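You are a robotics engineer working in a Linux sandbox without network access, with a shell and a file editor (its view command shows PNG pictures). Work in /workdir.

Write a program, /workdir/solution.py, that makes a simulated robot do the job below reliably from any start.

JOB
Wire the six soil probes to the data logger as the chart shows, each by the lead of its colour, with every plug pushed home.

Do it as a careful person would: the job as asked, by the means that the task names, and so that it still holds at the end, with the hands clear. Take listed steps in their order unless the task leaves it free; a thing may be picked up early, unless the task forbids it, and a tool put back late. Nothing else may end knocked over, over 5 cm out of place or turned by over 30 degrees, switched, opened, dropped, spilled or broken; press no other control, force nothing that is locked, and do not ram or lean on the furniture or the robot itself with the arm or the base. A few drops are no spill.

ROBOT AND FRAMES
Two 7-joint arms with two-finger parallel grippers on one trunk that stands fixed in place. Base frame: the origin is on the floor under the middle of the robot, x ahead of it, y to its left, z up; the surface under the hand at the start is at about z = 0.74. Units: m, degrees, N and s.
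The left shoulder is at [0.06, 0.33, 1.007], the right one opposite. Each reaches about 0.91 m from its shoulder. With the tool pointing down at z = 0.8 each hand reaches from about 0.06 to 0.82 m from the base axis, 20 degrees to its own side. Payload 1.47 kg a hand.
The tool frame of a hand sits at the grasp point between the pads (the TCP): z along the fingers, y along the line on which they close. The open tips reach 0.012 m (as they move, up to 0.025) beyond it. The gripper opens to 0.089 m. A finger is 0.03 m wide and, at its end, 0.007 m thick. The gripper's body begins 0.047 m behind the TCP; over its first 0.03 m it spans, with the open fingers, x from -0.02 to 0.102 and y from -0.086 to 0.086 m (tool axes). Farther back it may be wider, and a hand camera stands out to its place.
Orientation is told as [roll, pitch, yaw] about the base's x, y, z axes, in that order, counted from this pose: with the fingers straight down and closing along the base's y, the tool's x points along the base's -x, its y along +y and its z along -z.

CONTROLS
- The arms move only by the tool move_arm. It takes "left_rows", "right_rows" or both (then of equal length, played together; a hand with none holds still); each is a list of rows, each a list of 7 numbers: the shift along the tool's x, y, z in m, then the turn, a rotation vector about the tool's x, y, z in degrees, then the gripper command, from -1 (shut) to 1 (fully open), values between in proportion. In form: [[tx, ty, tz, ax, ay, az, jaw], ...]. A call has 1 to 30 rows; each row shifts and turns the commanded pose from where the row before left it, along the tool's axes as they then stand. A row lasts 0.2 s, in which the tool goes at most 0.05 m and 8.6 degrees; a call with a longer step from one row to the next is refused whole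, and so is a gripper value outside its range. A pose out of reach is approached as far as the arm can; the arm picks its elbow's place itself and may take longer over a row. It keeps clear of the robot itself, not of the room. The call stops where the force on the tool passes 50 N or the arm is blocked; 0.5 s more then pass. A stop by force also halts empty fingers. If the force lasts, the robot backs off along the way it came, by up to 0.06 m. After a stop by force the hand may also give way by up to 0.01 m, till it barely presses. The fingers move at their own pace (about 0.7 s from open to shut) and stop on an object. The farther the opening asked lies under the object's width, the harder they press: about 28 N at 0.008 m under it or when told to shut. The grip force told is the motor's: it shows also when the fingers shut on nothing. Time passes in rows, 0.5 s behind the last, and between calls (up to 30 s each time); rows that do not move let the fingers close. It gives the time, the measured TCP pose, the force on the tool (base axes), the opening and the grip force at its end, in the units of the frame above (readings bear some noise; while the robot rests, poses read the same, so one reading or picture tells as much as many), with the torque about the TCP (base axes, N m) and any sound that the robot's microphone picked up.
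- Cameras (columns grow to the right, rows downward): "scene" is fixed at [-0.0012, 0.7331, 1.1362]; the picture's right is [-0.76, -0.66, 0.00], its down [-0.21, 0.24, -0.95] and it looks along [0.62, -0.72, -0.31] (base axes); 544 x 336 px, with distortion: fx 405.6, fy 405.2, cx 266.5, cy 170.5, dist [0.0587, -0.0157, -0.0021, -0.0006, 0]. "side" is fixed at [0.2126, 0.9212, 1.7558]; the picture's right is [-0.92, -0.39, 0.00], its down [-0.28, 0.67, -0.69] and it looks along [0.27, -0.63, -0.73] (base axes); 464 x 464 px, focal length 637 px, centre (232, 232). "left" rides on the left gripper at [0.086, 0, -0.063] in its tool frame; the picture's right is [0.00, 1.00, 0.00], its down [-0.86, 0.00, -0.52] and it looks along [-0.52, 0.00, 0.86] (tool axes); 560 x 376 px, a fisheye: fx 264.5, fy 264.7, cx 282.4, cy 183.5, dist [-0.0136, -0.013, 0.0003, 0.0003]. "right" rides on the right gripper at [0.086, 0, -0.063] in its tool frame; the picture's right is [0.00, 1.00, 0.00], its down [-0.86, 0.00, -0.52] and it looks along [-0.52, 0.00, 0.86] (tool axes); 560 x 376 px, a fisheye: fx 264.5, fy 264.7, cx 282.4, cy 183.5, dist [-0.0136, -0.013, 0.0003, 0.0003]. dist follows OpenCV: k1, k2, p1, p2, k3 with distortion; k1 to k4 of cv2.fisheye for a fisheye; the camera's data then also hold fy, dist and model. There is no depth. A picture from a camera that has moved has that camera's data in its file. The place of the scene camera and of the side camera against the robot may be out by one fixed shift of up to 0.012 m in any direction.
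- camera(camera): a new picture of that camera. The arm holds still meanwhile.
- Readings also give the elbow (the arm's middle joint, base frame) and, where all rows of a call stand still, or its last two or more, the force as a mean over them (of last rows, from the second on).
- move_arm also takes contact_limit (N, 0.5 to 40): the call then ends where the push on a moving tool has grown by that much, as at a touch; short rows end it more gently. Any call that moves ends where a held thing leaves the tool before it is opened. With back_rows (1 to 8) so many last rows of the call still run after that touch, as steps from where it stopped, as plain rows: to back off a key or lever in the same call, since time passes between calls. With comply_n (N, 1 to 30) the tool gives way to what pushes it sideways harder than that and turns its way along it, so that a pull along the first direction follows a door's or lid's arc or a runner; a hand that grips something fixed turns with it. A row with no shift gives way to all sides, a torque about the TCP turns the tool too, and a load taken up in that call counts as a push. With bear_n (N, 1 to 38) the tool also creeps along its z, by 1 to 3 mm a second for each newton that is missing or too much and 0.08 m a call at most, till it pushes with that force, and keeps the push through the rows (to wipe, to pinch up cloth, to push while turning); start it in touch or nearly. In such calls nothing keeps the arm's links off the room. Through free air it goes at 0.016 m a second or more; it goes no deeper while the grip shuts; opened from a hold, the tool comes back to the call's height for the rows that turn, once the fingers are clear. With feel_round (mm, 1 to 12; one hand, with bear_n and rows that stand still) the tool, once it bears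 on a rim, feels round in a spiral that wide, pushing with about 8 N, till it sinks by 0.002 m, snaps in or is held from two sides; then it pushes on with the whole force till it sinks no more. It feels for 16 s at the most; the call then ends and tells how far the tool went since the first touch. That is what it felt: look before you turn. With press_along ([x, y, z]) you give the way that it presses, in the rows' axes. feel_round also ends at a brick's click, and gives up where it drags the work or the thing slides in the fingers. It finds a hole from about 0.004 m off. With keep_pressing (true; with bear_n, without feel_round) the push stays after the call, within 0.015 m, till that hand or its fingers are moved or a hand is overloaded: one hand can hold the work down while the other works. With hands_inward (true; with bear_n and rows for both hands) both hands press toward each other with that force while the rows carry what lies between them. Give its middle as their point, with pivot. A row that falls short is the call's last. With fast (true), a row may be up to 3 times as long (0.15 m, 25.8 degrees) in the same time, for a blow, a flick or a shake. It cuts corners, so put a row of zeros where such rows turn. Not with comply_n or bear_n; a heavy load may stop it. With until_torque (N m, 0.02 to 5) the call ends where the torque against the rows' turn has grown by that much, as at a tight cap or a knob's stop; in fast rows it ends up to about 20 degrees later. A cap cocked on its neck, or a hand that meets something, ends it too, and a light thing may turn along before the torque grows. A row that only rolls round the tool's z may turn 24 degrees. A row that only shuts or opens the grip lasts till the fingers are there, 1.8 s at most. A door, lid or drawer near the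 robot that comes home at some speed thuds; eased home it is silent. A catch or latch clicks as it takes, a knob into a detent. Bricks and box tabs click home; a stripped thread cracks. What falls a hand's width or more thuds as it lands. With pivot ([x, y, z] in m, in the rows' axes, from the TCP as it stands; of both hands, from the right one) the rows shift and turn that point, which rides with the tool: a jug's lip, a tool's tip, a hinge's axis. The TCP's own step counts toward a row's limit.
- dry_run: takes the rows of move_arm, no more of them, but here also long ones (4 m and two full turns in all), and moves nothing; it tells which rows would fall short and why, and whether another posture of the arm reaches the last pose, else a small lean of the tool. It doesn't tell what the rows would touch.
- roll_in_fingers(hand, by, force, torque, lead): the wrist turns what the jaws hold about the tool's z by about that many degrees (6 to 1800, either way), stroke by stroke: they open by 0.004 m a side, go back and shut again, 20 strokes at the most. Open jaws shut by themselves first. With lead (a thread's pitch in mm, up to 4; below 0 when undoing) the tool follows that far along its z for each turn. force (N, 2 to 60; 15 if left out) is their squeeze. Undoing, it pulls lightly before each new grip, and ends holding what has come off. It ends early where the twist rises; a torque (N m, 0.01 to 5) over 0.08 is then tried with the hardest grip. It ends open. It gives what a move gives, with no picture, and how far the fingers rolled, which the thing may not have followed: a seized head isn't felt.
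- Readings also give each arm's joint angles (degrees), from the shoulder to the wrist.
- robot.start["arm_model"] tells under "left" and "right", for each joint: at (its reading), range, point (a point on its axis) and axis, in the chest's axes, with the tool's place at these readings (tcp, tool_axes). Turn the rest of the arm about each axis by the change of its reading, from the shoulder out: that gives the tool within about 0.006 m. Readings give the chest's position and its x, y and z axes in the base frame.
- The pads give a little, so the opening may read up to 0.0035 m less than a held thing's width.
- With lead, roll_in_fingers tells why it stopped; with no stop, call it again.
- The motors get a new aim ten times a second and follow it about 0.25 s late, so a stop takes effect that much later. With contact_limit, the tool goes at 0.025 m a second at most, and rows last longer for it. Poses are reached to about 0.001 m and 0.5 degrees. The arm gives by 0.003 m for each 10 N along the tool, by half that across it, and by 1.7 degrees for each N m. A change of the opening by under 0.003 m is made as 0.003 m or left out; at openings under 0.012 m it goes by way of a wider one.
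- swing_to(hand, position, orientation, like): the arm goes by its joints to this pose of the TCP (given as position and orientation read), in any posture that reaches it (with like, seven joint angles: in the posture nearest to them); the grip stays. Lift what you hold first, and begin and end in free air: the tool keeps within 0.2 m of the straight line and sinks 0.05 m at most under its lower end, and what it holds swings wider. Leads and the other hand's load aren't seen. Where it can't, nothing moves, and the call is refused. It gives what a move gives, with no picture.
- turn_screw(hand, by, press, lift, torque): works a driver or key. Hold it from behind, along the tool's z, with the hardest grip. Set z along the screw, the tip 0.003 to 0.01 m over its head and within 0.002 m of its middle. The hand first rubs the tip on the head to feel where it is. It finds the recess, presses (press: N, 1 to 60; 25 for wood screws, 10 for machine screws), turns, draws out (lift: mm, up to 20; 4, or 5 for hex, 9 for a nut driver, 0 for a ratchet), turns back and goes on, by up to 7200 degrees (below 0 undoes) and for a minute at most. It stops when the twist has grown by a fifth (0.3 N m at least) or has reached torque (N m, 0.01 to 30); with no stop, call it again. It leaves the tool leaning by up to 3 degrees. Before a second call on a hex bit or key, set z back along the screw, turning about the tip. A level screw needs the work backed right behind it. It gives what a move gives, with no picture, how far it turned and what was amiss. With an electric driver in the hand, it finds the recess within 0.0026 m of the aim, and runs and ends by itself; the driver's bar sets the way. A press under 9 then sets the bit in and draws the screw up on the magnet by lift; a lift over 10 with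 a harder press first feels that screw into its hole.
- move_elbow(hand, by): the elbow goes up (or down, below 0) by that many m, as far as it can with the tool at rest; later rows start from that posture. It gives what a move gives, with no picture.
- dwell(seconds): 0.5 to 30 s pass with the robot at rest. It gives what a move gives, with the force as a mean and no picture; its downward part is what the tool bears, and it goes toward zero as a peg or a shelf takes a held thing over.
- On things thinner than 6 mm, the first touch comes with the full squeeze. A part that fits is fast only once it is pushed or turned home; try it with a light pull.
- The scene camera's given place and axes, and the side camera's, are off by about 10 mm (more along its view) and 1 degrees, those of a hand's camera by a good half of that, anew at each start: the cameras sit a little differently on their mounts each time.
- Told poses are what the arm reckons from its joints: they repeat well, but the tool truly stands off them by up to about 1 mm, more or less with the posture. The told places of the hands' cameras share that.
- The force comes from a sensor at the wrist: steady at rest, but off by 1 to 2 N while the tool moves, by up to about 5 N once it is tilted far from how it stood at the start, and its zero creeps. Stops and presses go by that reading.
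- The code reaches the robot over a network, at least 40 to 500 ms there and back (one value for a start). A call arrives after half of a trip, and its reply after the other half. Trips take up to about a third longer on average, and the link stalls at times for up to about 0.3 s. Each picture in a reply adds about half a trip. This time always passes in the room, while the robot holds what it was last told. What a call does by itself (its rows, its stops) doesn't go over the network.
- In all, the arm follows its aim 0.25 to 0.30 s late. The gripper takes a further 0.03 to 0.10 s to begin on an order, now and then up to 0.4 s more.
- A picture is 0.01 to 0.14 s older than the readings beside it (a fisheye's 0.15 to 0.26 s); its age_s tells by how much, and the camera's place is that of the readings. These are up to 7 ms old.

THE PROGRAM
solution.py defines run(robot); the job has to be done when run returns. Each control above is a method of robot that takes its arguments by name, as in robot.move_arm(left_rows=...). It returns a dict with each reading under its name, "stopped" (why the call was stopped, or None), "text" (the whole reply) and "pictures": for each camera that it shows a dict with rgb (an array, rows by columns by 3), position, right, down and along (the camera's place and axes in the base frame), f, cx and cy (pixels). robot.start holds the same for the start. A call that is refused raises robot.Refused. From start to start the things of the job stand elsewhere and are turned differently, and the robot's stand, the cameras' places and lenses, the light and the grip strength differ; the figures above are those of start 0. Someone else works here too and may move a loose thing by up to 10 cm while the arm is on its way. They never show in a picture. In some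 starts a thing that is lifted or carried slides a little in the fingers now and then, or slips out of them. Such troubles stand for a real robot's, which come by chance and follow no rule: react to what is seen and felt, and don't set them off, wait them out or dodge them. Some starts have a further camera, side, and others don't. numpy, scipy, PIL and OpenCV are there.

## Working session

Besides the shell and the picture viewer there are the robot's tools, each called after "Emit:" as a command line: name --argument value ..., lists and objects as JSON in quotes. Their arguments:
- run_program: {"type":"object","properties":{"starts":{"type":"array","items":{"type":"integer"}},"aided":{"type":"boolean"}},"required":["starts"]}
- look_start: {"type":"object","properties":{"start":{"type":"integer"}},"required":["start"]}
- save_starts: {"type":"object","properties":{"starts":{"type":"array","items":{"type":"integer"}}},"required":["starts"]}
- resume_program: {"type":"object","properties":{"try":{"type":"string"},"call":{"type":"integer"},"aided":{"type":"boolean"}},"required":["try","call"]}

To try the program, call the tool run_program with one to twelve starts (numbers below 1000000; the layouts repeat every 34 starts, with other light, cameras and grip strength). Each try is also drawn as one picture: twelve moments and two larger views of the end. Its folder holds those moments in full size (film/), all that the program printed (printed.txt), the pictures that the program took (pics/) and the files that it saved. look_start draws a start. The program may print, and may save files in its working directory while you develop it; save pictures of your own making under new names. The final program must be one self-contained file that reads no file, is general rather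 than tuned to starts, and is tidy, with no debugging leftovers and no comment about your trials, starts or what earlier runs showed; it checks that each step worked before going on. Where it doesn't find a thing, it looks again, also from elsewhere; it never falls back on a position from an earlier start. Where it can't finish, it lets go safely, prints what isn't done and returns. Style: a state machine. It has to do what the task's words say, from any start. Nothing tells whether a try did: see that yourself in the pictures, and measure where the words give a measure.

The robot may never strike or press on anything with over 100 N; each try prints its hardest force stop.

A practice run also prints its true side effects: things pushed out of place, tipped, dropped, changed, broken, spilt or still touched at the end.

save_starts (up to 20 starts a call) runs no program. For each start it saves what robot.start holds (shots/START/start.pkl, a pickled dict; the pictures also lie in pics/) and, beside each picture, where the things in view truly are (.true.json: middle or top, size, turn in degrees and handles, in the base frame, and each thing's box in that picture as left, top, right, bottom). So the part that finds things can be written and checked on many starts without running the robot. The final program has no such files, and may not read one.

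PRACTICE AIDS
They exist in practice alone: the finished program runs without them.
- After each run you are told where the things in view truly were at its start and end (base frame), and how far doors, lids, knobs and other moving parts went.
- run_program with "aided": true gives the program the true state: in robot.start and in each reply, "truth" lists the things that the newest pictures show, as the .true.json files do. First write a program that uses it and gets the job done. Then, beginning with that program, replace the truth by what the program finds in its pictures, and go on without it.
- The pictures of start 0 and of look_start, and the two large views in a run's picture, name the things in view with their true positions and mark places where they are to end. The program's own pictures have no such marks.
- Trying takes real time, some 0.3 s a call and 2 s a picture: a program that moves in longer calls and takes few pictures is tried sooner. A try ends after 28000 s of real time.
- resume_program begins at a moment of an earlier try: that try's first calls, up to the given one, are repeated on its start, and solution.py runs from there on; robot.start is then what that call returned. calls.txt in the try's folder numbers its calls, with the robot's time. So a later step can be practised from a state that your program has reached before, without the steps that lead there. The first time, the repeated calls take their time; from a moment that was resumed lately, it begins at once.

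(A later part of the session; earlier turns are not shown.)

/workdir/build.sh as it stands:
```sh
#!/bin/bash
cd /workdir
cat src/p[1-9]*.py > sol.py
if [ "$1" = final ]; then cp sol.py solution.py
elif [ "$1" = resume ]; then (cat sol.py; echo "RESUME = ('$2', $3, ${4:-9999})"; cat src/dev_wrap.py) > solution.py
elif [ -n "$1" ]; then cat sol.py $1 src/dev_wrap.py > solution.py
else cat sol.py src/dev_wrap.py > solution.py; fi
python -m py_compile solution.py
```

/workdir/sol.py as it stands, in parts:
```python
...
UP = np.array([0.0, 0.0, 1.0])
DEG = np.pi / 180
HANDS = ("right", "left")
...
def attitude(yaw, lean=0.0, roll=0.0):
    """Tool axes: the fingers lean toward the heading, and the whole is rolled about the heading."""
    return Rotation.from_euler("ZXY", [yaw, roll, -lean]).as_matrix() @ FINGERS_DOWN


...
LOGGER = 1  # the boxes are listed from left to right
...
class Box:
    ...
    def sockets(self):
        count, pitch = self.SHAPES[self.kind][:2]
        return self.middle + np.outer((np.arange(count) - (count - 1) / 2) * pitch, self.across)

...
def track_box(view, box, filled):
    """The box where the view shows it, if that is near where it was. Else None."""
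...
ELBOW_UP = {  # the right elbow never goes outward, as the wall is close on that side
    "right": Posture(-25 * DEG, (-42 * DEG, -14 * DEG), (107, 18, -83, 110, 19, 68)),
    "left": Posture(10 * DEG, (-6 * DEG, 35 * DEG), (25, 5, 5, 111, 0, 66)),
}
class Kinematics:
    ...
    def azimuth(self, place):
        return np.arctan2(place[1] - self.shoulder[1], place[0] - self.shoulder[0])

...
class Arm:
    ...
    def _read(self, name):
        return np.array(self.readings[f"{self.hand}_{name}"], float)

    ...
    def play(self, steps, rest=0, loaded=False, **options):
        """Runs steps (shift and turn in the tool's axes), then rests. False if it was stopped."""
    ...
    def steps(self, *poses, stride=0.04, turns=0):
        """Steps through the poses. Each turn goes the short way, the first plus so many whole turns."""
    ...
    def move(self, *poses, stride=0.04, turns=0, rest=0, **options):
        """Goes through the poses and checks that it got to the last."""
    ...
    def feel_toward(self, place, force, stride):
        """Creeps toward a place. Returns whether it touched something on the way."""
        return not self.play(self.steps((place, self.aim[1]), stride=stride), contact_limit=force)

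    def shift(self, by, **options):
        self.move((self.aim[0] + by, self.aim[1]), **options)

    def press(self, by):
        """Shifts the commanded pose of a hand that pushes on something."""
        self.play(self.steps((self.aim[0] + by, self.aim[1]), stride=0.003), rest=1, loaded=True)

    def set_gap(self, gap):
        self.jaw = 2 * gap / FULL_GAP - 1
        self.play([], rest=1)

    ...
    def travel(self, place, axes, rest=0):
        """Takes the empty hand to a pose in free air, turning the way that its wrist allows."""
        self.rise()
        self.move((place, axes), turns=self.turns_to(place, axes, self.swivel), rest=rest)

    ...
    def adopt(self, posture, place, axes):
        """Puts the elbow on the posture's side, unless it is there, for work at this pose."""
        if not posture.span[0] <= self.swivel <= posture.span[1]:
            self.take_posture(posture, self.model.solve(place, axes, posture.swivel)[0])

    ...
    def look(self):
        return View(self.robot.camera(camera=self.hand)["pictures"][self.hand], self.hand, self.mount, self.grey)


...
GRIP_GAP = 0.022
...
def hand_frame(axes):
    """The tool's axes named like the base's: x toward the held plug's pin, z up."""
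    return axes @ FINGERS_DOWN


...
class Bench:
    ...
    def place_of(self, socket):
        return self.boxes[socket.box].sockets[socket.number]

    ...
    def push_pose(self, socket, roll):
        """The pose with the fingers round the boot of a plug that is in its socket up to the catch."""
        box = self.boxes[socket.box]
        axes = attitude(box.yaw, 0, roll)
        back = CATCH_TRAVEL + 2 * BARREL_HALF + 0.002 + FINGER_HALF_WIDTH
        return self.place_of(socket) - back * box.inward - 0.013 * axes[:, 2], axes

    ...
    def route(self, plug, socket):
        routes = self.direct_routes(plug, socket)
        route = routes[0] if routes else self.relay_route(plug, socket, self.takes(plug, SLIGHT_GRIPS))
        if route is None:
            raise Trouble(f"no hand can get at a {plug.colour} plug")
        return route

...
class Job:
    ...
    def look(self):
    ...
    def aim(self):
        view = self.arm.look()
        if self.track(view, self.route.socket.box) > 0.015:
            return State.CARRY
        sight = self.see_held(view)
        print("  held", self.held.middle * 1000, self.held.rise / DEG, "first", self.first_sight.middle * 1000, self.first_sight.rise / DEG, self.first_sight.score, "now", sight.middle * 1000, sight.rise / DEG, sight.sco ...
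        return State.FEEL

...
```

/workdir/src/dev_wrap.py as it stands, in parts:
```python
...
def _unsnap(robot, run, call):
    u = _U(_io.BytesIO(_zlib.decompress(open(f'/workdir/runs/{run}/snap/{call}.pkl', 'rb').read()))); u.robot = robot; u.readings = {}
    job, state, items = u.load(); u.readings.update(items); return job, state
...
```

```bash
cd /workdir && grep -v '^  #' runs/025*/out.txt | cut -c1-220
```

```text
 R start tool [0. 0. 0.] F [-2.2 -1.1 -0.9] socket [-0.   0.4  0.1] yaw -1.64 plug [[0.564, 0.268, 0.786]] 
 R 0 tool [ 0.1 -0.1  0. ] F [-4.3  0.   0.8] socket [-0.1  0.5  0.1] yaw -1.63 plug [[0.564, 0.268, 0.786]] 
 R 1 tool [ 0.3 -0.1  0.2] F [-9.7 -0.3  3.1] socket [-0.2  0.3  0.2] yaw -1.59 plug [[0.564, 0.268, 0.786]] 
 R 2 tool [ 0.4 -0.1  0.3] F [-11.2  -0.7   2.1] socket [-0.1  0.3  0.3] yaw -1.59 plug [[0.564, 0.268, 0.786]] 
 R 3 tool [1.2 0.  0.4] F [-12.5   0.5   2.3] socket [0.3 0.6 0.2] yaw -1.74 plug [[0.564, 0.268, 0.786]] 
 R 4 tool [2.8 0.  0.4] F [-11.2   2.2  -0.3] socket [1.3 0.8 0.1] yaw -2.06 plug [[0.566, 0.268, 0.786]] 
 R 5 tool [4.8 0.7 0.2] F [-10.8   0.7  -0.2] socket [3.4 1.7 0.1] yaw -2.61 plug [[0.568, 0.269, 0.786]] 
 R 6 tool [5.9 1.1 0. ] F [-10.6   1.4  -0.4] socket [4.5 1.8 0.1] yaw -2.9 plug [[0.569, 0.269, 0.786]] 
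 R 7 tool [ 7.2  1.4 -0.2] F [-11.5   1.5  -0.1] socket [5.4 2.3 0.1] yaw -3.2 plug [[0.57, 0.269, 0.786]] 
 R 8 tool [ 8.2  1.5 -0.4] F [-11.3   1.6  -0.3] socket [6.4 2.4 0.2] yaw -3.49 plug [[0.571, 0.27, 0.786]] 
 R 9 tool [10.3  2.4 -0.4] F [-11.6   2.1  -0.5] socket [8.4 3.1 0.1] yaw -4.07 plug [[0.573, 0.27, 0.785]] 
 R 10 tool [11.6  2.8 -0.4] F [-10.9   2.2  -0.5] socket [ 9.9  3.4 -0.1] yaw -4.42 plug [[0.575, 0.271, 0.785]] 
 R 11 tool [12.9  2.9 -0.6] F [-11.3   1.8  -0.2] socket [11.   3.8 -0. ] yaw -4.77 plug [[0.576, 0.271, 0.785]] 
 R 12 tool [16.2  3.3 -0.6] F [-6.5  2.  -1.8] socket [14.5  4.1  0.1] yaw -5.59 plug [[0.579, 0.271, 0.785]] 
 R 13 tool [18.3  3.8 -0.8] F [-5.7  1.8 -1.9] socket [16.3  4.1 -0.2] yaw -6.07 plug [[0.581, 0.272, 0.785]] 
 R 14 tool [20.   4.1 -1.1] F [-6.1  1.  -0.3] socket [18.1  4.3  0.2] yaw -6.55 plug [[0.583, 0.272, 0.785]] 
 R 15 tool [21.8  4.6 -0.9] F [-5.4  1.5 -0.4] socket [20.   4.7  0.1] yaw -7.05 plug [[0.585, 0.272, 0.785]] 
 R after tool [22.5  4.2 -0.9] F [-8.1  2.   0.8] socket [20.8  4.7  0. ] yaw -7.22 plug [[0.585, 0.272, 0.785]] 
 R after tool [24.5  4.7 -1.2] F [-6.8  1.6  0.3] socket [22.6  5.  -0. ] yaw -7.65 plug [[0.587, 0.272, 0.785]] 
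 R after tool [25.7  4.7 -1.2] F [-7.8  1.7  0.7] socket [23.8  4.9 -0.1] yaw -7.94 plug [[0.588, 0.273, 0.785]] 
 R after tool [27.9  5.1 -1.5] F [-6.   2.3 -0.4] socket [25.8  4.9  0. ] yaw -8.45 plug [[0.591, 0.273, 0.785]] 
 R after tool [28.6  5.1 -1. ] F [-8.   2.1  0.3] socket [26.6  5.1  0. ] yaw -8.63 plug [[0.591, 0.273, 0.785]] 
```

```bash
cd /workdir
cat > x_hold.py <<'E'


def hold_logger(job, aside=0.05):
    b = job.bench; box = b.boxes[LOGGER]; arm = job.arms[HANDS[job.arm.hand == HANDS[0]]]
    top = box.middle + 0.055 * box.inward - arm.side * aside * box.across + (0.088 - 0.045) * UP
    yaw = arm.model.azimuth(top)
    axes = attitude(yaw + arm.side * 0 * DEG, 25 * DEG)
    axes = axes @ Rotation.from_rotvec([0, 0, -arm.side * 70 * DEG]).as_matrix()
    place = top - 0.027 * axes[:, 2]
    arm.set_gap(0)
    arm.adopt(ELBOW_UP[arm.hand], place + 0.1 * UP, axes)
    arm.travel(place + 0.1 * UP, axes)
    arm.move((place + 0.015 * UP, axes))
    arm.feel_toward(place - 0.01 * UP, 3, 0.002)
    arm.play([], rest=5, bear_n=30, keep_pressing=True, press_along=(-UP @ axes).tolist())
    return arm


def run(robot):
    job, state = _unsnap(robot, '022_start29', 70)
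    arm, b = job.arm, job.bench; s = job.route.socket; box = b.boxes[s.box]
    P0 = arm.place; F0 = job.unloaded
    other = hold_logger(job)
    robot.camera(camera='left')
    def report(tag):
        print(' R', tag, 'tool', np.round((arm.place - P0) * 1000, 1), 'aim', np.round((arm.aim[0] - P0) * 1000, 1), 'F', np.round(arm.force - F0, 1), arm._read('wrist_torque'), arm.heard); arm.heard = ''
    def step(d, D=0):
        load = arm.force - F0
        ease = np.clip(load @ box.across / 4000, -0.001, 0.001) * box.across + np.clip((load[2] - D) / 4000, -0.001, 0.001) * UP
        arm.press(d * box.inward + ease); sn = 'snap' in arm.heard; report(d); return sn
    report('start')
    for cycle in range(2):
        for k in range(30):
            if step(0.0007 if k > 1 else 0.0015): break
        for k in range(3): step(0.0007)
        for k in range(30):
            step(-0.0015)
            if (arm.place - P0) @ box.inward < -0.002: break
E
./build.sh x_hold.py
```

```text
(no output)
```

Emit:
resume_program --try "022_start29" --call 70

```text
start 29: the program ran to its end; ended at 287 s after 108 calls; force stops 0; side effects: logger is still touched; yellow lead b is still touched; picture: runs/026_start29/film.png
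truly, at the start (base frame, m): probe lead middle [0.387, 0.315, 0.744]; probe plug middle [0.321, 0.168, 0.746], turned 4.0 degrees; probe plug middle [0.361, 0.156, 0.746], turned 19.0 degrees; probe lead middle [0.466, 0.474, 0.743]; probe plug middle [0.433, 0.317, 0.747], turned -45.0 degrees; probe plug middle [0.471, 0.314, 0.746], turned 132.0 degrees; probe lead middle [0.38, 0.313, 0.744]; probe plug middle [0.433, 0.164, 0.746], turned -158.0 degrees; probe plug middle [0.469, 0.177, 0.746], turned -158.0 degrees; probe lead middle [0.377, -0.094, 0.743]; probe plug middle [0.337, 0.068, 0.746], turned -172.0 degrees; probe plug middle [0.375, 0.06, 0.746], turned 6.0 degrees; probe lead middle [0.446, -0.118, 0.742]; probe plug middle [0.419, 0.041, 0.746], turned 127.0 degrees; probe plug middle [0.456, 0.043, 0.746], turned 25.0 degrees; probe lead middle [0.52, -0.099, 0.742]
truly, at the end (base frame, m): probe lead middle [0.387, 0.315, 0.743]; probe plug middle [0.321, 0.168, 0.746], turned 163.0 degrees; probe plug middle [0.36, 0.156, 0.747], turned -4.0 degrees; probe lead middle [0.462, 0.406, 0.751]; probe plug middle [0.428, 0.302, 0.747], turned -46.0 degrees; probe plug middle [0.56, 0.273, 0.785], turned 68.0 degrees; probe lead middle [0.38, 0.313, 0.744]; probe plug middle [0.433, 0.164, 0.747], turned -158.0 degrees; probe plug middle [0.469, 0.177, 0.746], turned -158.0 degrees; probe lead middle [0.377, -0.094, 0.743]; probe plug middle [0.337, 0.068, 0.746], turned -172.0 degrees; probe plug middle [0.375, 0.06, 0.746], turned 6.0 degrees; probe lead middle [0.446, -0.118, 0.742]; probe plug middle [0.419, 0.041, 0.746], turned 127.0 degrees; probe plug middle [0.456, 0.043, 0.746], turned 25.0 degrees; probe lead middle [0.521,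 -0.098, 0.743]
 0 not done 109 calls 112 s
```

```bash
cd /workdir && head -12 runs/026*/out.txt | cut -c1-220; grep -v '^  #' runs/026*/out.txt | cut -c1-220
```

```text
  #1 move_ r 1 [0.3301, -0.2558, 0.9699] [-0.1, 0.0, 60.5] q [128, 66, -132, 146, 42, 90, 92] F [-0.5, -0.2, -0.6] gap 0.0 t 159.6 
  #2 swing r 0 [0.4801, -0.08, 0.9797] [-0.1, 0.1, -36.6] q [104, 15, -80, 110, 16, 68, -124] F [-0.3, -0.3, -0.8] gap 0.0 t 164.8 
  #3 move_ r 6 [0.6235, 0.0958, 0.9521] [23.5, -8.4, -34.7] q [75, 42, -52, 84, 45, 47, -135] F [-0.6, -0.1, -0.4] gap 0.0 t 166.7 
  #4 move_ r 3 [0.6233, 0.0962, 0.8671] [23.8, -8.3, -34.7] q [70, 45, -42, 89, 47, 36, -138] F [-0.4, 0.0, -0.5] gap 0.0 t 168.0 
  #5 move_ r 13 [0.6229, 0.0968, 0.8558] [23.7, -8.2, -34.7] q [67, 45, -37, 90, 44, 33, -136] F [-0.3, -0.3, 0.7] gap 0.0 t 170.4 >> stopped in row 8 (right hand): the force on the tool changed
  #6 move_ r 5 [0.6238, 0.097, 0.8552] [24.8, -7.9, -34.5] q [66, 44, -36, 90, 45, 32, -138] F [-14.0, -9.0, 29.1] gap 0.0 t 172.1 
  #7 camera left
 R start tool [-0.3 -0.1  0. ] aim [0. 0. 0.] F [ 1.7  0.4 -1.6] [ 0.03 -0.01  0.02] 
  #8 move_ l 2 [0.5529, 0.268, 0.807] [-0.8, -2.7, -1.6] q [77, 64, -83, 119, 72, 70, 141] F [-3.7, 0.3, -0.2] gap 0.0128 t 173.5 
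 R 0.0015 tool [-0.2 -0.1  0.1] aim [ 1.5  0.1 -0.4] F [-3.6  0.1  0.2] [0.03 0.02 0.  ] 
  #9 move_ l 2 [0.5545, 0.2685, 0.807] [-0.8, -2.7, -1.5] q [76, 64, -83, 118, 72, 70, 141] F [-2.4, 1.1, -0.7] gap 0.0128 t 174.6 
 R 0.0015 tool [1.4 0.4 0.1] aim [ 3.   0.  -0.3] F [-2.3  0.9 -0.3] [0.05 0.05 0.03] 
 R start tool [-0.3 -0.1  0. ] aim [0. 0. 0.] F [ 1.7  0.4 -1.6] [ 0.03 -0.01  0.02] 
 R 0.0015 tool [-0.2 -0.1  0.1] aim [ 1.5  0.1 -0.4] F [-3.6  0.1  0.2] [0.03 0.02 0.  ] 
 R 0.0015 tool [1.4 0.4 0.1] aim [ 3.   0.  -0.3] F [-2.3  0.9 -0.3] [0.05 0.05 0.03] 
 R 0.0007 tool [1.4 0.5 0.1] aim [ 3.7  0.2 -0.4] F [-5.2  0.3  2.3] [0.02 0.03 0.  ] 
 R 0.0007 tool [1.7 0.5 0.2] aim [4.4 0.2 0.1] F [-6.8  0.9  1.4] [0.07 0.09 0.02] 
 R 0.0007 tool [1.7 0.5 0.2] aim [5.1 0.4 0.5] F [-6.8  1.   1.3] [0.06 0.09 0.02] 
 R 0.0007 tool [3.4 1.  0.3] aim [5.8 0.6 0.8] F [-5.6  1.6  0.5] [0.05 0.07 0.04] 
 R 0.0007 tool [3.4 1.  0.3] aim [6.5 0.9 1. ] F [-5.4  1.5  0.5] [0.06 0.09 0.04] 
 R 0.0007 tool [3.5 1.1 0.4] aim [7.2 1.2 1.1] F [-5.9  0.3 -0.7] [0.04 0.11 0.02] 
 R 0.0007 tool [4.6 1.3 0.4] aim [7.9 1.2 0.9] F [-6.8  1.1 -0.2] [0.03 0.13 0.02] 
 R 0.0007 tool [5.6 1.7 0.4] aim [8.6 1.4 0.9] F [-7.4  0.8  1.2] [0.03 0.11 0.  ] 
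 R 0.0007 tool [5.6 1.7 0.4] aim [9.3 1.6 1.1] F [-7.1  0.9 -0.5] [0.05 0.09 0.01] 
 R 0.0007 tool [6.8 2.2 0.4] aim [10.1  1.7  1. ] F [-6.1  0.9 -0.7] [ 0.05  0.13 -0.01] 
 R 0.0007 tool [6.8 2.2 0.4] aim [10.8  1.9  0.8] F [-7.9  0.6  1.4] [ 0.04  0.11 -0.02] 
 R 0.0007 tool [8.  2.6 0.4] aim [11.5  2.   1.2] F [-6.9  0.8 -0.4] [ 0.02  0.12 -0.02] 
 R 0.0007 tool [8.5 2.7 0.4] aim [12.2  2.1  1.1] F [-8.   0.6 -0.1] [ 0.03  0.14 -0.03] 
 R 0.0007 tool [8.5 2.8 0.4] aim [12.9  2.2  1.1] F [-8.1  0.5 -0.2] [ 0.05  0.11 -0.03] 
 R 0.0007 tool [9.3 2.8 0.5] aim [13.6  2.2  1. ] F [-8.9  0.4  0.3] [ 0.06  0.12 -0.05] 
 R 0.0007 tool [10.3  2.9  0.5] aim [14.3  2.2  1.1] F [-8.4  1.9 -0.5] [ 0.07  0.09 -0.02] 
 R 0.0007 tool [10.6  3.3  0.5] aim [15.   2.6  1. ] F [-7.9  1.1 -0.6] [ 0.03  0.14 -0.03] 
 R 0.0007 tool [11.   3.4  0.4] aim [15.7  2.8  0.8] F [-9.7  0.7  1.6] [ 0.02  0.1  -0.05] 
 R 0.0007 tool [13.2  3.5  0.3] aim [16.4  2.9  1.2] F [-7.4  1.1 -0.6] [ 0.04  0.14 -0.02] 
 R 0.0007 tool [13.2  3.5  0.3] aim [17.1  3.1  1.1] F [-7.3  1.  -0.7] [ 0.05  0.13 -0.02] 
 R 0.0007 tool [13.4  3.6  0.3] aim [17.8  3.3  0.9] F [-9.3  0.4  0.3] [ 0.03  0.12 -0.05] 
 R 0.0007 tool [14.7  3.9  0.1] aim [18.5  3.3  1. ] F [-9.6  1.1  0.2] [ 0.03  0.12 -0.07] 
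 R 0.0007 tool [14.7  3.9  0.1] aim [19.2  3.5  1. ] F [-9.7  1.1  0.3] [ 0.02  0.12 -0.06] 
 R 0.0007 tool [16.1  4.1 -0.2] aim [19.9  3.7  1.1] F [-9.1  1.4  0.1] [ 0.04  0.14 -0.07] 
 R 0.0007 tool [16.1  4.1 -0.2] aim [20.6  3.9  1.1] F [-9.7  0.4  0.5] [ 0.    0.13 -0.06] 
 R 0.0007 tool [18.   4.4 -0.2] aim [21.3  4.   1.2] F [-7.1  1.4 -0.2] [ 0.05  0.16 -0.06] 
 R 0.0007 tool [18.   4.4 -0.2] aim [22.   4.2  1.2] F [-9.8  0.6  0.6] [ 0.04  0.1  -0.06] 
 R 0.0007 tool [18.   4.4 -0.2] aim [22.7  4.3  1.3] F [-9.7  0.6  0.6] [ 0.03  0.13 -0.07] 
 R 0.0007 tool [19.1  4.8 -0.2] aim [23.4  4.4  1.5] F [-8.6  0.7  0. ] [ 0.05  0.17 -0.1 ] 
 R 0.0007 tool [19.1  4.8 -0.2] aim [24.1  4.4  1.5] F [-8.8  1.  -1.1] [ 0.04  0.16 -0.09] 
 R 0.0007 tool [20.4  4.8 -0.5] aim [24.8  4.6  1.2] F [-9.8  1.7  0.4] [ 0.03  0.15 -0.12] 
 R -0.0015 tool [20.3  4.8 -0.5] aim [23.4  5.   1.3] F [-6.5  0.7 -0.5] [-0.01  0.14 -0.1 ] 
 R -0.0015 tool [20.3  4.8 -0.6] aim [21.9  5.2  1.2] F [-3.9  1.4 -1.3] [ 0.01  0.12 -0.1 ] 
 R -0.0015 tool [20.2  4.8 -0.7] aim [20.4  5.6  0.9] F [ 2.   1.2 -4.2] [ 0.01  0.08 -0.1 ] 
 R -0.0015 tool [20.   4.8 -0.9] aim [18.9  5.9 -0.1] F [ 4.5  0.1 -3.3] [ 0.02  0.02 -0.11] 
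 R -0.0015 tool [19.   4.9 -0.7] aim [17.4  6.  -1. ] F [ 5.  -0.7 -3.3] [-0.02  0.02 -0.1 ] 
 R -0.0015 tool [17.8  5.2 -0.8] aim [15.9  5.9 -1.8] F [ 3.7 -1.2 -1.4] [-0.02 -0.02 -0.06] 
 R -0.0015 tool [14.1  5.2 -0.8] aim [14.4  5.7 -2.1] F [-0.5 -1.4  2.9] [ 0.   -0.05 -0.04] 
 R -0.0015 tool [12.6  4.8 -1.6] aim [12.9  5.4 -1.4] F [ 0.1 -0.2  0.2] [0.03 0.01 0.  ] 
 R -0.0015 tool [10.8  5.4 -1.3] aim [11.4  5.4 -1.4] F [ 0.1 -0.1  0.2] [ 0.01  0.01 -0.02] 
 R -0.0015 tool [ 9.4  4.6 -0.6] aim [ 9.9  5.4 -1.3] F [ 0.2 -0.2  0.1] [ 0.02  0.01 -0.01] 
 R -0.0015 tool [ 7.7  5.2 -1.4] aim [ 8.4  5.4 -1.3] F [ 0.2 -0.2  0. ] [0.01 0.02 0.  ] 
 R -0.0015 tool [ 6.4  4.8 -1.2] aim [ 6.9  5.4 -1.3] F [ 0.1 -0.1  0.1] [0.01 0.01 0.  ] 
 R -0.0015 tool [ 4.9  5.5 -1.6] aim [ 5.4  5.4 -1.2] F [ 0.2 -0.2  0.2] [0.02 0.01 0.  ] 
 R -0.0015 tool [ 3.6  5.  -1.1] aim [ 3.9  5.4 -1.2] F [ 0.2 -0.4  0.1] [0.04 0.02 0.  ] 
 R -0.0015 tool [ 2.2  4.5 -0.9] aim [ 2.4  5.3 -1.2] F [ 0.2 -0.4  0.1] [0.04 0.01 0.  ] 
 R -0.0015 tool [ 0.3  5.1 -1.6] aim [ 0.9  5.3 -1.1] F [ 0.2 -0.3  0.2] [0.04 0.03 0.  ] 
 R -0.0015 tool [-0.9  4.6 -1.1] aim [-0.7  5.2 -1.1] F [ 0.3 -0.2  0.1] [0.01 0.03 0.  ] 
 R -0.0015 tool [-2.6  5.  -0.9] aim [-2.2  5.2 -1.1] F [ 0.3 -0.1  0.1] [ 0.01  0.02 -0.01] 
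 R 0.0015 tool [-1.   4.6 -1.6] aim [-0.7  5.2 -1. ] F [-0.1 -0.4  0. ] [ 0.04 -0.02 -0.01] 
 R 0.0015 tool [ 0.7  4.5 -0.7] aim [ 0.8  5.  -1. ] F [ 0.1 -0.4  0. ] [ 0.04 -0.01 -0.01] 
 R 0.0007 tool [ 0.7  4.6 -0.6] aim [ 1.5  4.9 -1. ] F [ 0.  -0.2  0.1] [ 0.02 -0.02 -0.01] 
 R 0.0007 tool [ 2.1  4.2 -1.1] aim [ 2.2  4.8 -1. ] F [ 0.2 -0.2  0. ] [-0.01  0.   -0.01] 
 R 0.0007 tool [ 2.6  4.5 -0.7] aim [ 2.9  4.8 -1. ] F [ 0.  -0.1  0. ] [-0.01 -0.03 -0.01] 
 R 0.0007 tool [ 2.6  4.5 -0.7] aim [ 3.6  4.7 -1. ] F [ 0.1 -0.2  0.2] [ 0.01 -0.02 -0.01] 
 R 0.0007 tool [ 4.1  4.3 -0.9] aim [ 4.3  4.7 -1. ] F [-0.1 -0.2  0.1] [ 0.01 -0.03 -0.02] 
 R 0.0007 tool [ 4.6  4.6 -0.5] aim [ 5.   4.6 -0.9] F [-0.1 -0.2  0.1] [ 0.02 -0.03 -0.01] 
 R 0.0007 tool [ 5.1  4.  -1.1] aim [ 5.7  4.5 -0.9] F [-0.1 -0.3 -0.1] [ 0.03 -0.02  0.  ] 
 R 0.0007 tool [ 5.6  4.3 -0.7] aim [ 6.4  4.4 -0.9] F [-0.2 -0.4  0. ] [ 0.04 -0.05  0.  ] 
 R 0.0007 tool [ 6.5  3.5 -0.4] aim [ 7.1  4.3 -0.9] F [-0.1 -0.3  0. ] [ 0.02 -0.03  0.  ] 
 R 0.0007 tool [ 7.4  3.9 -1. ] aim [ 7.8  4.2 -0.9] F [ 0.1 -0.3  0.1] [0.03 0.01 0.  ] 
 R 0.0007 tool [ 7.8  3.4 -1. ] aim [ 8.5  4.1 -0.9] F [ 0.1 -0.4 -0.1] [0.04 0.   0.  ] 
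 R 0.0007 tool [ 8.3  3.8 -0.6] aim [ 9.2  4.  -0.9] F [ 0.1 -0.2  0. ] [ 0.02  0.   -0.01] 
 R 0.0007 tool [ 9.7  3.6 -0.7] aim [ 9.9  3.9 -0.9] F [ 0.  -0.1  0.1] [-0.01 -0.02  0.  ] 
 R 0.0007 tool [ 9.6  3.6 -0.7] aim [10.6  3.9 -0.9] F [ 0.2 -0.1  0. ] [-0.01  0.01  0.  ] 
 R 0.0007 tool [11.2  3.  -1.1] aim [11.3  3.8 -0.9] F [ 0.  -0.3 -0.1] [ 0.02 -0.01  0.01] 
 R 0.0007 tool [11.7  3.4 -0.7] aim [12.   3.7 -0.9] F [ 0.1 -0.2  0. ] [0.02 0.01 0.01] 
 R 0.0007 tool [11.6  3.4 -0.7] aim [12.7  3.7 -0.9] F [ 0.1 -0.3 -0.1] [0.03 0.01 0.01] 
 R 0.0007 tool [12.5  4.4 -0.5] aim [13.4  3.6 -1. ] F [-2.3  1.3  0.1] [0.06 0.04 0.05] 
 R 0.0007 tool [12.5  4.4 -0.5] aim [14.1  3.9 -0.9] F [-2.3  1.3  0.3] [0.05 0.04 0.06] 
 R 0.0007 tool [14.2  4.8 -0.8] aim [14.8  4.1 -0.9] F [-1.7  1.4  1.1] [0.07 0.01 0.05] 
 R 0.0007 tool [14.5  4.8 -0.7] aim [15.5  4.5 -0.6] F [-1.9  1.3  0. ] [0.07 0.05 0.06] 
 R 0.0007 tool [14.7  4.8 -0.6] aim [16.2  4.8 -0.6] F [-2.2  1.3  0.1] [0.07 0.08 0.06] 
 R 0.0007 tool [15.2  4.9 -0.5] aim [17.   5.  -0.6] F [-3.7  0.8  0.6] [0.04 0.06 0.03] 
 R 0.0007 tool [15.4  4.9 -0.5] aim [17.7  5.2 -0.4] F [-4.4  0.6  0.8] [0.06 0.07 0.03] 
 R 0.0007 tool [16.3  4.9 -0.5] aim [18.4  5.3 -0.2] F [-5.9  0.2  1.4] [ 0.    0.05 -0.01] 
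 R 0.0007 tool [16.5  4.9 -0.5] aim [19.1  5.3  0.1] F [-6.7  0.   1.9] [ 0.02  0.07 -0.01] 
 R 0.0007 tool [16.6  4.9 -0.4] aim [19.8  5.2  0.6] F [-6.2  0.2  0.3] [ 0.02  0.1  -0.01] 
 R 0.0007 tool [18.2  4.9 -0.4] aim [20.5  5.2  0.7] F [-4.3  0.5 -0.5] [0.05 0.12 0.  ] 
 R 0.0007 tool [18.8  4.7 -0.4] aim [21.2  5.3  0.6] F [-4.5  0.9 -0.5] [ 0.04  0.1  -0.03] 
 R 0.0007 tool [18.8  4.7 -0.4] aim [21.9  5.5  0.4] F [-6.1  0.6  0.2] [ 0.05  0.11 -0.04] 
 R 0.0007 tool [18.9  4.8 -0.3] aim [22.6  5.5  0.5] F [-8.8  0.1  1.3] [ 0.04  0.12 -0.06] 
 R -0.0015 tool [18.8  4.8 -0.4] aim [21.1  5.5  0.8] F [-2.7  0.3 -1. ] [ 0.03  0.11 -0.06] 
 R -0.0015 tool [18.8  4.7 -0.5] aim [19.6  5.6  0.6] F [-1.  -0.5 -3. ] [ 0.05  0.1  -0.04] 
 R -0.0015 tool [18.7  4.8 -0.6] aim [18.1  5.6 -0.2] F [ 2.  -2.  -2.6] [-0.02  0.05 -0.08] 
 R -0.0015 tool [18.1  4.9 -0.8] aim [16.6  5.1 -0.8] F [ 4.  -1.1 -1.8] [-0.03  0.01 -0.07] 
 R -0.0015 tool [14.5  4.7 -0.9] aim [15.   4.9 -1.3] F [-3.5  0.   3.5] [ 0.03 -0.02  0.  ] 
 R -0.0015 tool [12.9  4.9 -1.4] aim [13.5  4.9 -0.4] F [-0.3  0.8  1.1] [0.04 0.02 0.04] 
 R -0.0015 tool [12.7  4.4 -0.2] aim [12.1  5.2 -0.1] F [ 0.3 -0.1  0.1] [ 0.    0.04 -0.01] 
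 R -0.0015 tool [10.6  5.3 -1.1] aim [10.6  5.2 -0.1] F [0.3 0.  0.3] [-0.02  0.03 -0.01] 
 R -0.0015 tool [ 9.1  4.5 -0.8] aim [ 9.1  5.2 -0. ] F [ 0.2 -0.1  0. ] [-0.01  0.   -0.01] 
 R -0.0015 tool [ 7.5  5.2 -0.4] aim [ 7.6  5.2 -0. ] F [ 0.5 -0.1 -0.1] [ 0.    0.05 -0.01] 
 R -0.0015 tool [ 6.3  5.  -0.5] aim [ 6.1  5.3 -0.1] F [ 0.3 -0.1  0.1] [0.   0.02 0.  ] 
 R -0.0015 tool [ 4.7  5.2 -0.2] aim [ 4.6  5.3 -0. ] F [ 0.4 -0.1  0.1] [0.   0.03 0.  ] 
 R -0.0015 tool [ 3.2  4.8 -0.9] aim [ 3.1  5.3 -0. ] F [0.1 0.1 0.3] [-0.03  0.01  0.  ] 
 R -0.0015 tool [ 1.5  5.4 -0.5] aim [1.6 5.4 0.1] F [ 0.4 -0.2  0.1] [0.01 0.05 0.  ] 
 R -0.0015 tool [-0.1  4.7 -0.1] aim [0.1 5.4 0.1] F [ 0.3 -0.3  0.1] [0.02 0.04 0.  ] 
 R -0.0015 tool [-1.5  5.4 -0.9] aim [-1.4  5.3  0.1] F [ 0.  -0.1  0.3] [0. 0. 0.] 
 R -0.0015 tool [-3.1  4.9 -0.5] aim [-2.9  5.4  0.2] F [ 0.2 -0.2  0.3] [0.02 0.03 0.  ] 
```

```bash
cd /workdir
cat > x_tap.py <<'E'


def run(robot):
    job, state = _unsnap(robot, *ST)
    arm, b = job.arm, job.bench; s = job.route.socket; box0 = box = b.boxes[s.box]
    def report(tag):
        v = arm.look()
        f = track_box(v, b.boxes[s.box], [s.number])
        if f: b.boxes[s.box] = f
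        print(' R', tag, 'tool', np.round((arm.place - P0) * 1000, 1), 'F', np.round(arm.force, 1), 'socket', np.round((b.place_of(s) - box0.sockets[s.number]) * 1000, 1) if f else None, 'mid', np.round((b.boxes[s.box].middle - box0.middle) * 1000, 1), 'gap', arm.gap, arm.heard)
    aside = (arm.place + hand_frame(arm.axes) @ job.held.tip - b.place_of(s)) @ box.across
    place, axes = b.push_pose(s, job.route.roll)
    arm.set_gap(GRIP_GAP)
    arm.move((place + aside * box.across - 0.002 * box.inward, axes), rest=2, contact_limit=6)
    P0 = arm.place
    arm.set_gap(0.0098)
    report('fork')
    for back, on in STROKES:
        arm.feel_toward(arm.place + 0.03 * box.inward, 2.0, 0.001)
        report('touch')
        arm.shift(-back * box.inward, rest=2)
        arm.heard = ''
        arm.play(arm.steps((arm.aim[0] + (back + on) * box.inward, arm.aim[1]), (arm.aim[0], arm.aim[1]), stride=0.05)[:NR] , loaded=True)
        report(('hit', back, on))
        if 'snap' in arm.heard: break
        if NR == 1: arm.shift(-0.006 * box.inward)
E
(cat x_tap.py; echo "ST = ('022_start29', 70); NR = 1; STROKES = [(0.008, 0.010), (0.008, 0.014), (0.015, 0.016), (0.02, 0.02)]") > x1.py; ./build.sh x1.py
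```

```text
(no output)
```

Emit:
resume_program --try "022_start29" --call 70

```text
start 29: the program ran to its end; ended at 184 s after 28 calls; force stops 0; side effects: yellow lead is still touched; picture: runs/027_start29/film.png
truly, at the start (base frame, m): probe lead middle [0.387, 0.315, 0.744]; probe plug middle [0.321, 0.168, 0.746], turned 4.0 degrees; probe plug middle [0.361, 0.156, 0.746], turned 19.0 degrees; probe lead middle [0.466, 0.474, 0.743]; probe plug middle [0.433, 0.317, 0.747], turned -45.0 degrees; probe plug middle [0.471, 0.314, 0.746], turned 132.0 degrees; probe lead middle [0.38, 0.313, 0.744]; probe plug middle [0.433, 0.164, 0.746], turned -158.0 degrees; probe plug middle [0.469, 0.177, 0.746], turned -158.0 degrees; probe lead middle [0.377, -0.094, 0.743]; probe plug middle [0.337, 0.068, 0.746], turned -172.0 degrees; probe plug middle [0.375, 0.06, 0.746], turned 6.0 degrees; probe lead middle [0.446, -0.118, 0.742]; probe plug middle [0.419, 0.041, 0.746], turned 127.0 degrees; probe plug middle [0.456, 0.043, 0.746], turned 25.0 degrees; probe lead middle [0.52, -0.099, 0.742]
truly, at the end (base frame, m): probe lead middle [0.387, 0.315, 0.743]; probe plug middle [0.321, 0.168, 0.746], turned 157.0 degrees; probe plug middle [0.36, 0.156, 0.747], turned 52.0 degrees; probe lead middle [0.486, 0.39, 0.75]; probe plug middle [0.427, 0.299, 0.747], turned -44.0 degrees; probe plug middle [0.623, 0.273, 0.784], turned 102.0 degrees; probe lead middle [0.38, 0.313, 0.744]; probe plug middle [0.433, 0.164, 0.746], turned -158.0 degrees; probe plug middle [0.469, 0.177, 0.746], turned -158.0 degrees; probe lead middle [0.377, -0.094, 0.743]; probe plug middle [0.337, 0.068, 0.746], turned -172.0 degrees;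 probe plug middle [0.375, 0.06, 0.746], turned 6.0 degrees; probe lead middle [0.446, -0.118, 0.742]; probe plug middle [0.419, 0.041, 0.746], turned 127.0 degrees; probe plug middle [0.456, 0.043, 0.746], turned 25.0 degrees; probe lead middle [0.521, -0.098, 0.743]
 0 not done 29 calls 35 s
```

```bash
cd /workdir && grep -v '^  #' runs/027*/out.txt | cut -c1-220
```

```text
 R fork tool [0.1 0.  0. ] F [ 0.   0.  -0.4] socket [-0.   0.2 -0.1] mid [-0.   0.2 -0.1] gap 0.0095 
 R touch tool [ 2.4 -0.5  0. ] F [-0.7  0.3 -0.2] socket [ 0.4 -0.2 -0.1] mid [ 0.4 -0.2 -0.1] gap 0.0095 
 R ('hit', 0.008, 0.01) tool [ 7.3  0.9 -1.1] F [-9.7  1.1 -0.2] socket [ 4.   1.1 -0.2] mid [ 2.2  1.2 -0.2] gap 0.0095 
 R touch tool [ 7.  -0.2 -0.3] F [-0.7  0.   0. ] socket [ 4.5  1.  -0.1] mid [ 2.2  1.1 -0.1] gap 0.0095 
 R ('hit', 0.008, 0.014) tool [17.5  1.6 -0.8] F [-7.   3.2  1.4] socket [14.7  2.5  0.1] mid [7.4 2.9 0.1] gap 0.0101 
 R touch tool [15.6  0.8  0. ] F [ 1.3  1.9 -0.1] socket [14.9  2.4  0.1] mid [7.2 2.9 0.1] gap 0.0101 
 R ('hit', 0.015, 0.016) tool [28.3  2.9 -0.9] F [-6.7  3.8  2.6] socket [35.2  3.9  0.1] mid [17.6  5.7  0.1] gap 0.0104 
 R touch tool [26.4  0.7 -0.2] F [-1.2  2.7  0.5] socket [35.5  3.5  0.1] mid [17.7  5.5  0.1] gap 0.0101 
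 R ('hit', 0.02, 0.02) tool [44.3  1.5 -1.4] F [-4.2  3.8 -0.8] socket [59.1  2.7  0.3] mid [29.9  7.4  0.3] gap 0.0104 
```

```bash
cd /workdir && for r in 018 019 020 021; do echo == $r; grep '^  #' runs/${r}_*/out.txt | sed -E 's/q \[[^]]*\]//; s/move_ //; s/, / /g' | cut -c1-150 | head -32; done; sed -n '/^def run/,/^# DEV/p' runs/020_start36/solution.py | tail -32
```

```text
== 018
  #1 l 1 [0.5702 -0.0082 0.8054] [-0.1 -5.7 -3.6]  F [0.2 0.7 -0.1] gap 0.0129 t 273.5 
  #2 l 29 [0.5769 -0.0096 0.8056] [0.3 -5.5 -3.8]  F [0.2 0.0 0.1] gap 0.0129 t 277.6 >> stopped in row 17 (left hand): the force on the tool changed
  #3 l 1 [0.5634 -0.0084 0.8056] [0.4 -5.5 -3.8]  F [0.4 0.4 0.0] gap 0.0129 t 278.7 
  #4 l 1 [0.5705 -0.0078 0.8067] [-0.1 -5.6 -3.8]  F [0.1 0.6 -0.1] gap 0.0129 t 279.9 
  #5 l 29 [0.5783 -0.0096 0.8056] [-0.1 -5.4 -3.7]  F [-2.4 1.0 0.2] gap 0.0129 t 286.7 
  #6 l 1 [0.5652 -0.0088 0.8064] [-0.1 -5.6 -3.7]  F [0.2 0.3 0.0] gap 0.0129 t 287.8 
  #7 l 1 [0.571 -0.0101 0.8057] [-0.1 -5.5 -3.7]  F [0.0 0.3 -0.1] gap 0.0129 t 288.8 
  #8 l 28 [0.5783 -0.0095 0.8057] [-0.1 -5.4 -3.8]  F [-3.0 -0.2 0.0] gap 0.0129 t 295.2 
  #9 l 1 [0.5656 -0.0082 0.8059] [-0.1 -5.6 -3.7]  F [0.2 0.2 -0.3] gap 0.0129 t 296.4 
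  #10 l 1 [0.5718 -0.006 0.803] [-0.1 -5.5 -3.2]  F [0.3 0.1 0.2] gap 0.0129 t 297.5 
  #11 l 28 [0.5758 -0.0035 0.804] [0.0 -5.4 -3.2]  F [-3.1 1.2 0.2] gap 0.0129 t 303.9 
  #12 l 1 [0.5628 -0.0034 0.8042] [-0.1 -5.6 -3.2]  F [0.2 0.6 0.1] gap 0.0129 t 305.0 
  #13 l 1 [0.5712 -0.0083 0.8052] [0.0 -6.0 -3.7]  F [0.1 0.2 0.1] gap 0.0129 t 306.0 
  #14 l 1 [0.5742 -0.0083 0.8051] [0.0 -6.0 -3.7]  F [-0.2 0.5 -0.3] gap 0.0129 t 307.1 
  #15 l 12 [0.5794 -0.0096 0.8055] [0.0 -5.5 -4.0]  F [-2.8 -0.8 -0.2] gap 0.0129 t 310.4 
  #16 l 1 [0.5671 -0.0081 0.8056] [0.0 -5.7 -3.7]  F [0.0 0.8 -0.5] gap 0.0129 t 311.6 
  #17 l 1 [0.5723 -0.0079 0.8077] [-0.1 -5.8 -3.2]  F [0.5 -0.2 0.0] gap 0.0129 t 312.6 
  #18 l 1 [0.5748 -0.0078 0.8076] [0.0 -5.8 -3.2]  F [-0.1 0.4 -0.2] gap 0.0129 t 313.6 
  #19 l 12 [0.5789 -0.0093 0.8057] [-0.5 -5.1 -4.0]  F [-3.3 -0.1 -0.3] gap 0.0129 t 316.9 
  #20 l 1 [0.5665 -0.0075 0.8069] [-0.5 -5.4 -3.9]  F [0.2 0.4 -0.4] gap 0.0129 t 317.9 
  #21 l 1 [0.5707 -0.0104 0.8053] [0.1 -5.8 -3.4]  F [0.0 0.5 -0.4] gap 0.0129 t 318.9 
  #22 l 1 [0.574 -0.0107 0.8056] [0.0 -5.8 -3.4]  F [0.3 0.3 0.0] gap 0.0129 t 320.0 
  #23 l 12 [0.5793 -0.0099 0.8055] [0.1 -5.5 -3.5]  F [-4.9 1.3 1.0] gap 0.0129 t 323.3 
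  #24 l 1 [0.568 -0.0095 0.8065] [0.1 -5.5 -3.5]  F [0.1 0.5 -0.4] gap 0.0129 t 324.3 
  #25 l 1 [0.571 -0.0053 0.8034] [-0.3 -6.0 -3.4]  F [0.1 0.0 0.0] gap 0.0129 t 325.4 
  #26 l 1 [0.5738 -0.0059 0.8032] [-0.3 -6.0 -3.4]  F [-0.2 0.3 -0.2] gap 0.0129 t 326.4 
  #27 l 12 [0.5754 -0.0063 0.8026] [-0.1 -5.2 -3.6]  F [-6.0 1.4 0.7] gap 0.0129 t 329.6 
  #28 l 1 [0.5638 -0.0049 0.8038] [-0.2 -5.7 -3.5]  F [0.3 0.6 -0.2] gap 0.0129 t 330.7 
  #29 l 1 [0.5711 -0.0077 0.8044] [-0.2 -5.6 -3.5]  F [0.4 0.3 -0.1] gap 0.0129 t 331.7 
  #30 l 1 [0.5749 -0.0088 0.8057] [-0.2 -5.7 -3.5]  F [0.1 0.3 0.3] gap 0.0129 t 332.8 
  #31 l 12 [0.5842 -0.01 0.8058] [-0.2 -4.8 -3.8]  F [-1.4 0.9 0.4] gap 0.0129 t 341.8 >> the left tool went since the first touch: [0.0057 -0.0003  |
  #32 l 1 [0.5708 -0.0085 0.8057] [-0.2 -4.9 -3.8]  F [0.0 0.6 0.1] gap 0.0129 t 342.8 
== 019
  #1 l 1 [0.5737 -0.0091 0.8055] [-0.1 -5.7 -3.6]  F [0.1 0.7 -0.3] gap 0.0129 t 273.5 
  #2 l 3 [0.5839 -0.0112 0.8064] [1.4 -4.1 -3.1]  F [-1.4 1.1 0.9] gap 0.0129 t 281.9 >> the left tool went since the first touch: [0.0049 -0.0011  | 
  #3 l 6 [0.5841 -0.0111 0.8066] [1.4 -3.8 -3.2]  F [-4.9 1.0 0.7] gap 0.0129 t 284.0 
  #4 l 6 [0.5842 -0.0111 0.8067] [1.4 -3.6 -3.3]  F [-7.7 1.3 1.0] gap 0.0129 t 286.0 
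  #5 l 6 [0.5844 -0.0111 0.8068] [1.5 -3.5 -3.3]  F [-9.5 1.9 1.5] gap 0.0129 t 288.0 
  #6 l 6 [0.5844 -0.0111 0.8068] [1.5 -3.5 -3.3]  F [-9.6 2.0 1.5] gap 0.0129 t 290.1 
  #7 l 6 [0.5849 -0.0113 0.8071] [1.7 -3.0 -3.1]  F [-11.4 1.9 1.5] gap 0.0129 t 292.1 
  #8 l 6 [0.5854 -0.0112 0.8072] [1.6 -2.8 -3.2]  F [-12.0 0.9 0.1] gap 0.0129 t 294.1 
  #9 l 6 [0.5855 -0.0112 0.8073] [1.6 -2.8 -3.2]  F [-11.9 0.9 0.4] gap 0.0129 t 296.1 
  #10 l 6 [0.5855 -0.0112 0.8073] [1.7 -2.7 -3.2]  F [-13.9 1.7 0.9] gap 0.0129 t 298.2 
  #11 l 6 [0.5909 -0.0115 0.807] [1.1 -3.1 -3.7]  F [-8.6 -1.5 -1.3] gap 0.0129 t 300.3 >> heard: snap
  #12 l 5 [0.5952 -0.0134 0.8067] [1.1 -2.7 -3.7]  F [-14.7 -1.2 -0.1] gap 0.0129 t 302.1 
  #13 l 5 [0.6075 -0.0135 0.8061] [1.0 -3.0 -3.4]  F [-6.9 -2.9 -3.3] gap 0.0129 t 303.9 
  #14 l 5 [0.6152 -0.0132 0.8063] [1.1 -3.0 -3.2]  F [-6.8 -2.7 -2.6] gap 0.0129 t 305.8 
  #15 l 5 [0.6233 -0.013 0.8064] [1.1 -3.0 -2.8]  F [-8.4 -2.1 -2.0] gap 0.0129 t 307.6 
  #16 l 5 [0.6313 -0.013 0.8065] [1.2 -2.9 -2.6]  F [-7.8 -1.2 -3.3] gap 0.0132 t 309.5 
  #17 l 5 [0.6398 -0.0129 0.8064] [1.1 -3.1 -2.4]  F [-7.4 -1.2 -1.9] gap 0.0132 t 311.3 
== 020
  #1 l 1 [0.5742 -0.0569 0.8094] [0.0 -5.0 -2.8]  F [0.1 0.6 -0.3] gap 0.0129 t 630.2 
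  #2 l 3 [0.5886 -0.0567 0.8091] [0.1 -2.1 -4.5]  F [-1.3 1.2 -1.4] gap 0.0129 t 648.0 >> the left tool went since the first touch: [0.0071 0.0004 - |
  #3 l 3 [0.5886 -0.0567 0.8091] [0.1 -2.3 -4.5]  F [-0.7 0.7 1.8] gap 0.0129 t 649.4 
  #4 l 3 [0.5886 -0.0567 0.809] [0.1 -2.3 -4.6]  F [-0.4 0.7 2.5] gap 0.0129 t 650.8 
  #5 l 3 [0.5885 -0.0567 0.809] [0.1 -2.4 -4.5]  F [-1.4 1.6 3.9] gap 0.0129 t 652.3 
  #6 l 3 [0.5885 -0.0568 0.8089] [0.1 -2.5 -4.5]  F [-2.4 2.1 5.4] gap 0.0129 t 653.8 
  #7 l 6 [0.5886 -0.0569 0.8086] [0.3 -2.1 -4.5]  F [-8.2 4.4 7.6] gap 0.0129 t 655.9 
  #8 l 6 [0.5888 -0.057 0.808] [0.3 -1.9 -4.6]  F [-11.0 5.4 7.9] gap 0.0129 t 657.9 
  #9 l 6 [0.589 -0.0571 0.8079] [0.4 -1.9 -4.5]  F [-11.0 5.6 8.0] gap 0.0129 t 660.0 
  #10 l 6 [0.5939 -0.0573 0.8083] [0.3 -2.0 -4.5]  F [-8.4 4.6 7.3] gap 0.0129 t 662.0 >> heard: snap
== 021
  #1 r 1 [0.6171 -0.2838 0.8041] [-0.1 -13.9 -0.9]  F [0.2 -0.7 -0.3] gap 0.0129 t 167.7 
  #2 r 3 [0.6287 -0.2841 0.8038] [-0.9 -13.0 -1.2]  F [-1.4 -0.9 -0.6] gap 0.0129 t 172.7 >> the right tool went since the first touch: [0.0054 0.0004
  #3 r 6 [0.6294 -0.2838 0.8039] [-0.8 -12.7 -1.3]  F [-9.2 -0.8 2.2] gap 0.0129 t 174.8 
  #4 r 6 [0.6298 -0.2839 0.8039] [-0.8 -12.6 -1.2]  F [-11.7 0.3 3.1] gap 0.0129 t 176.9 
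  #5 r 6 [0.6305 -0.2838 0.8041] [-0.8 -12.5 -1.3]  F [-13.4 -0.7 3.1] gap 0.0129 t 178.9 
  #6 r 6 [0.6348 -0.2842 0.8036] [-0.8 -12.6 -1.3]  F [-14.7 0.1 3.9] gap 0.0129 t 180.9 >> heard: snap


def _arm(robot, hand, run='017_start36'):
    import pickle
    s0 = pickle.load(open(f'/workdir/runs/{run}/log.pkl', 'rb'))[0][2]
    rd = {**s0, **robot.start}; robot.start = rd
    a = Arm(robot, hand, rd); a.jaw = -1.0
    return a
def run(robot):
    a = _arm(robot, 'left' if robot.start['left_finger_gap'] < 0.015 else 'right'); c, R = a.pose; yaw = attitude_angles(R)[0]; inw = heading(yaw); acr = heading(yaw-90*DEG)
    def rel(): return np.round(np.array([(a.place-c)@inw-0.004, (a.place-c)@acr, (a.place-c)[2]])*1000, 1), np.round(Rotation.from_matrix(a.axes@R.T).as_rotvec(degrees=True), 1), a.force
    def say(t): print(' RES', t, *rel(), a.gap, a.heard, [l[:50] for l in a.readings['text'].splitlines() if not l.startswith(('left', 'right', 'chest', 'time'))])
    a.move((c + 0.003*inw, R)); a.play([], rest=3, press_along=(inw@R).tolist(), bear_n=5, feel_round=3); say('feel')
    a.aim = a.pose
    for k in range(6):
        if a.force[2] > DOWN: break
        a.play(a.steps((a.aim[0] - 0.0007*UP, a.aim[1])), rest=2); say('down')
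    for f in (9, 12, 14, 16, 18, 20, 22):
        a.play([], rest=6, press_along=(inw@R).tolist(), bear_n=f); say(f)
        if 'snap' in a.heard or rel()[0][0] > 20: break
DOWN = 4


# DEV ONLY
def run(robot):
    r = _Logged(robot); t = _time.time()
    with open('out.txt', 'w', buffering=1) as f, _ctx.redirect_stdout(f):
        try: _run(r)
        except Exception: _tb.print_exc(file=f)
    _pickle.dump(r.log, open('log.pkl', 'wb'))
    L = [l for l in open('out.txt') if not l.startswith(' ')]
    print(''.join(l for l in L if not l.startswith('Not done'))[-400:], sum(l.startswith('Not done') for l in L), 'not done', len(r.log), 'calls', round(_time.time() - t), 's')
```

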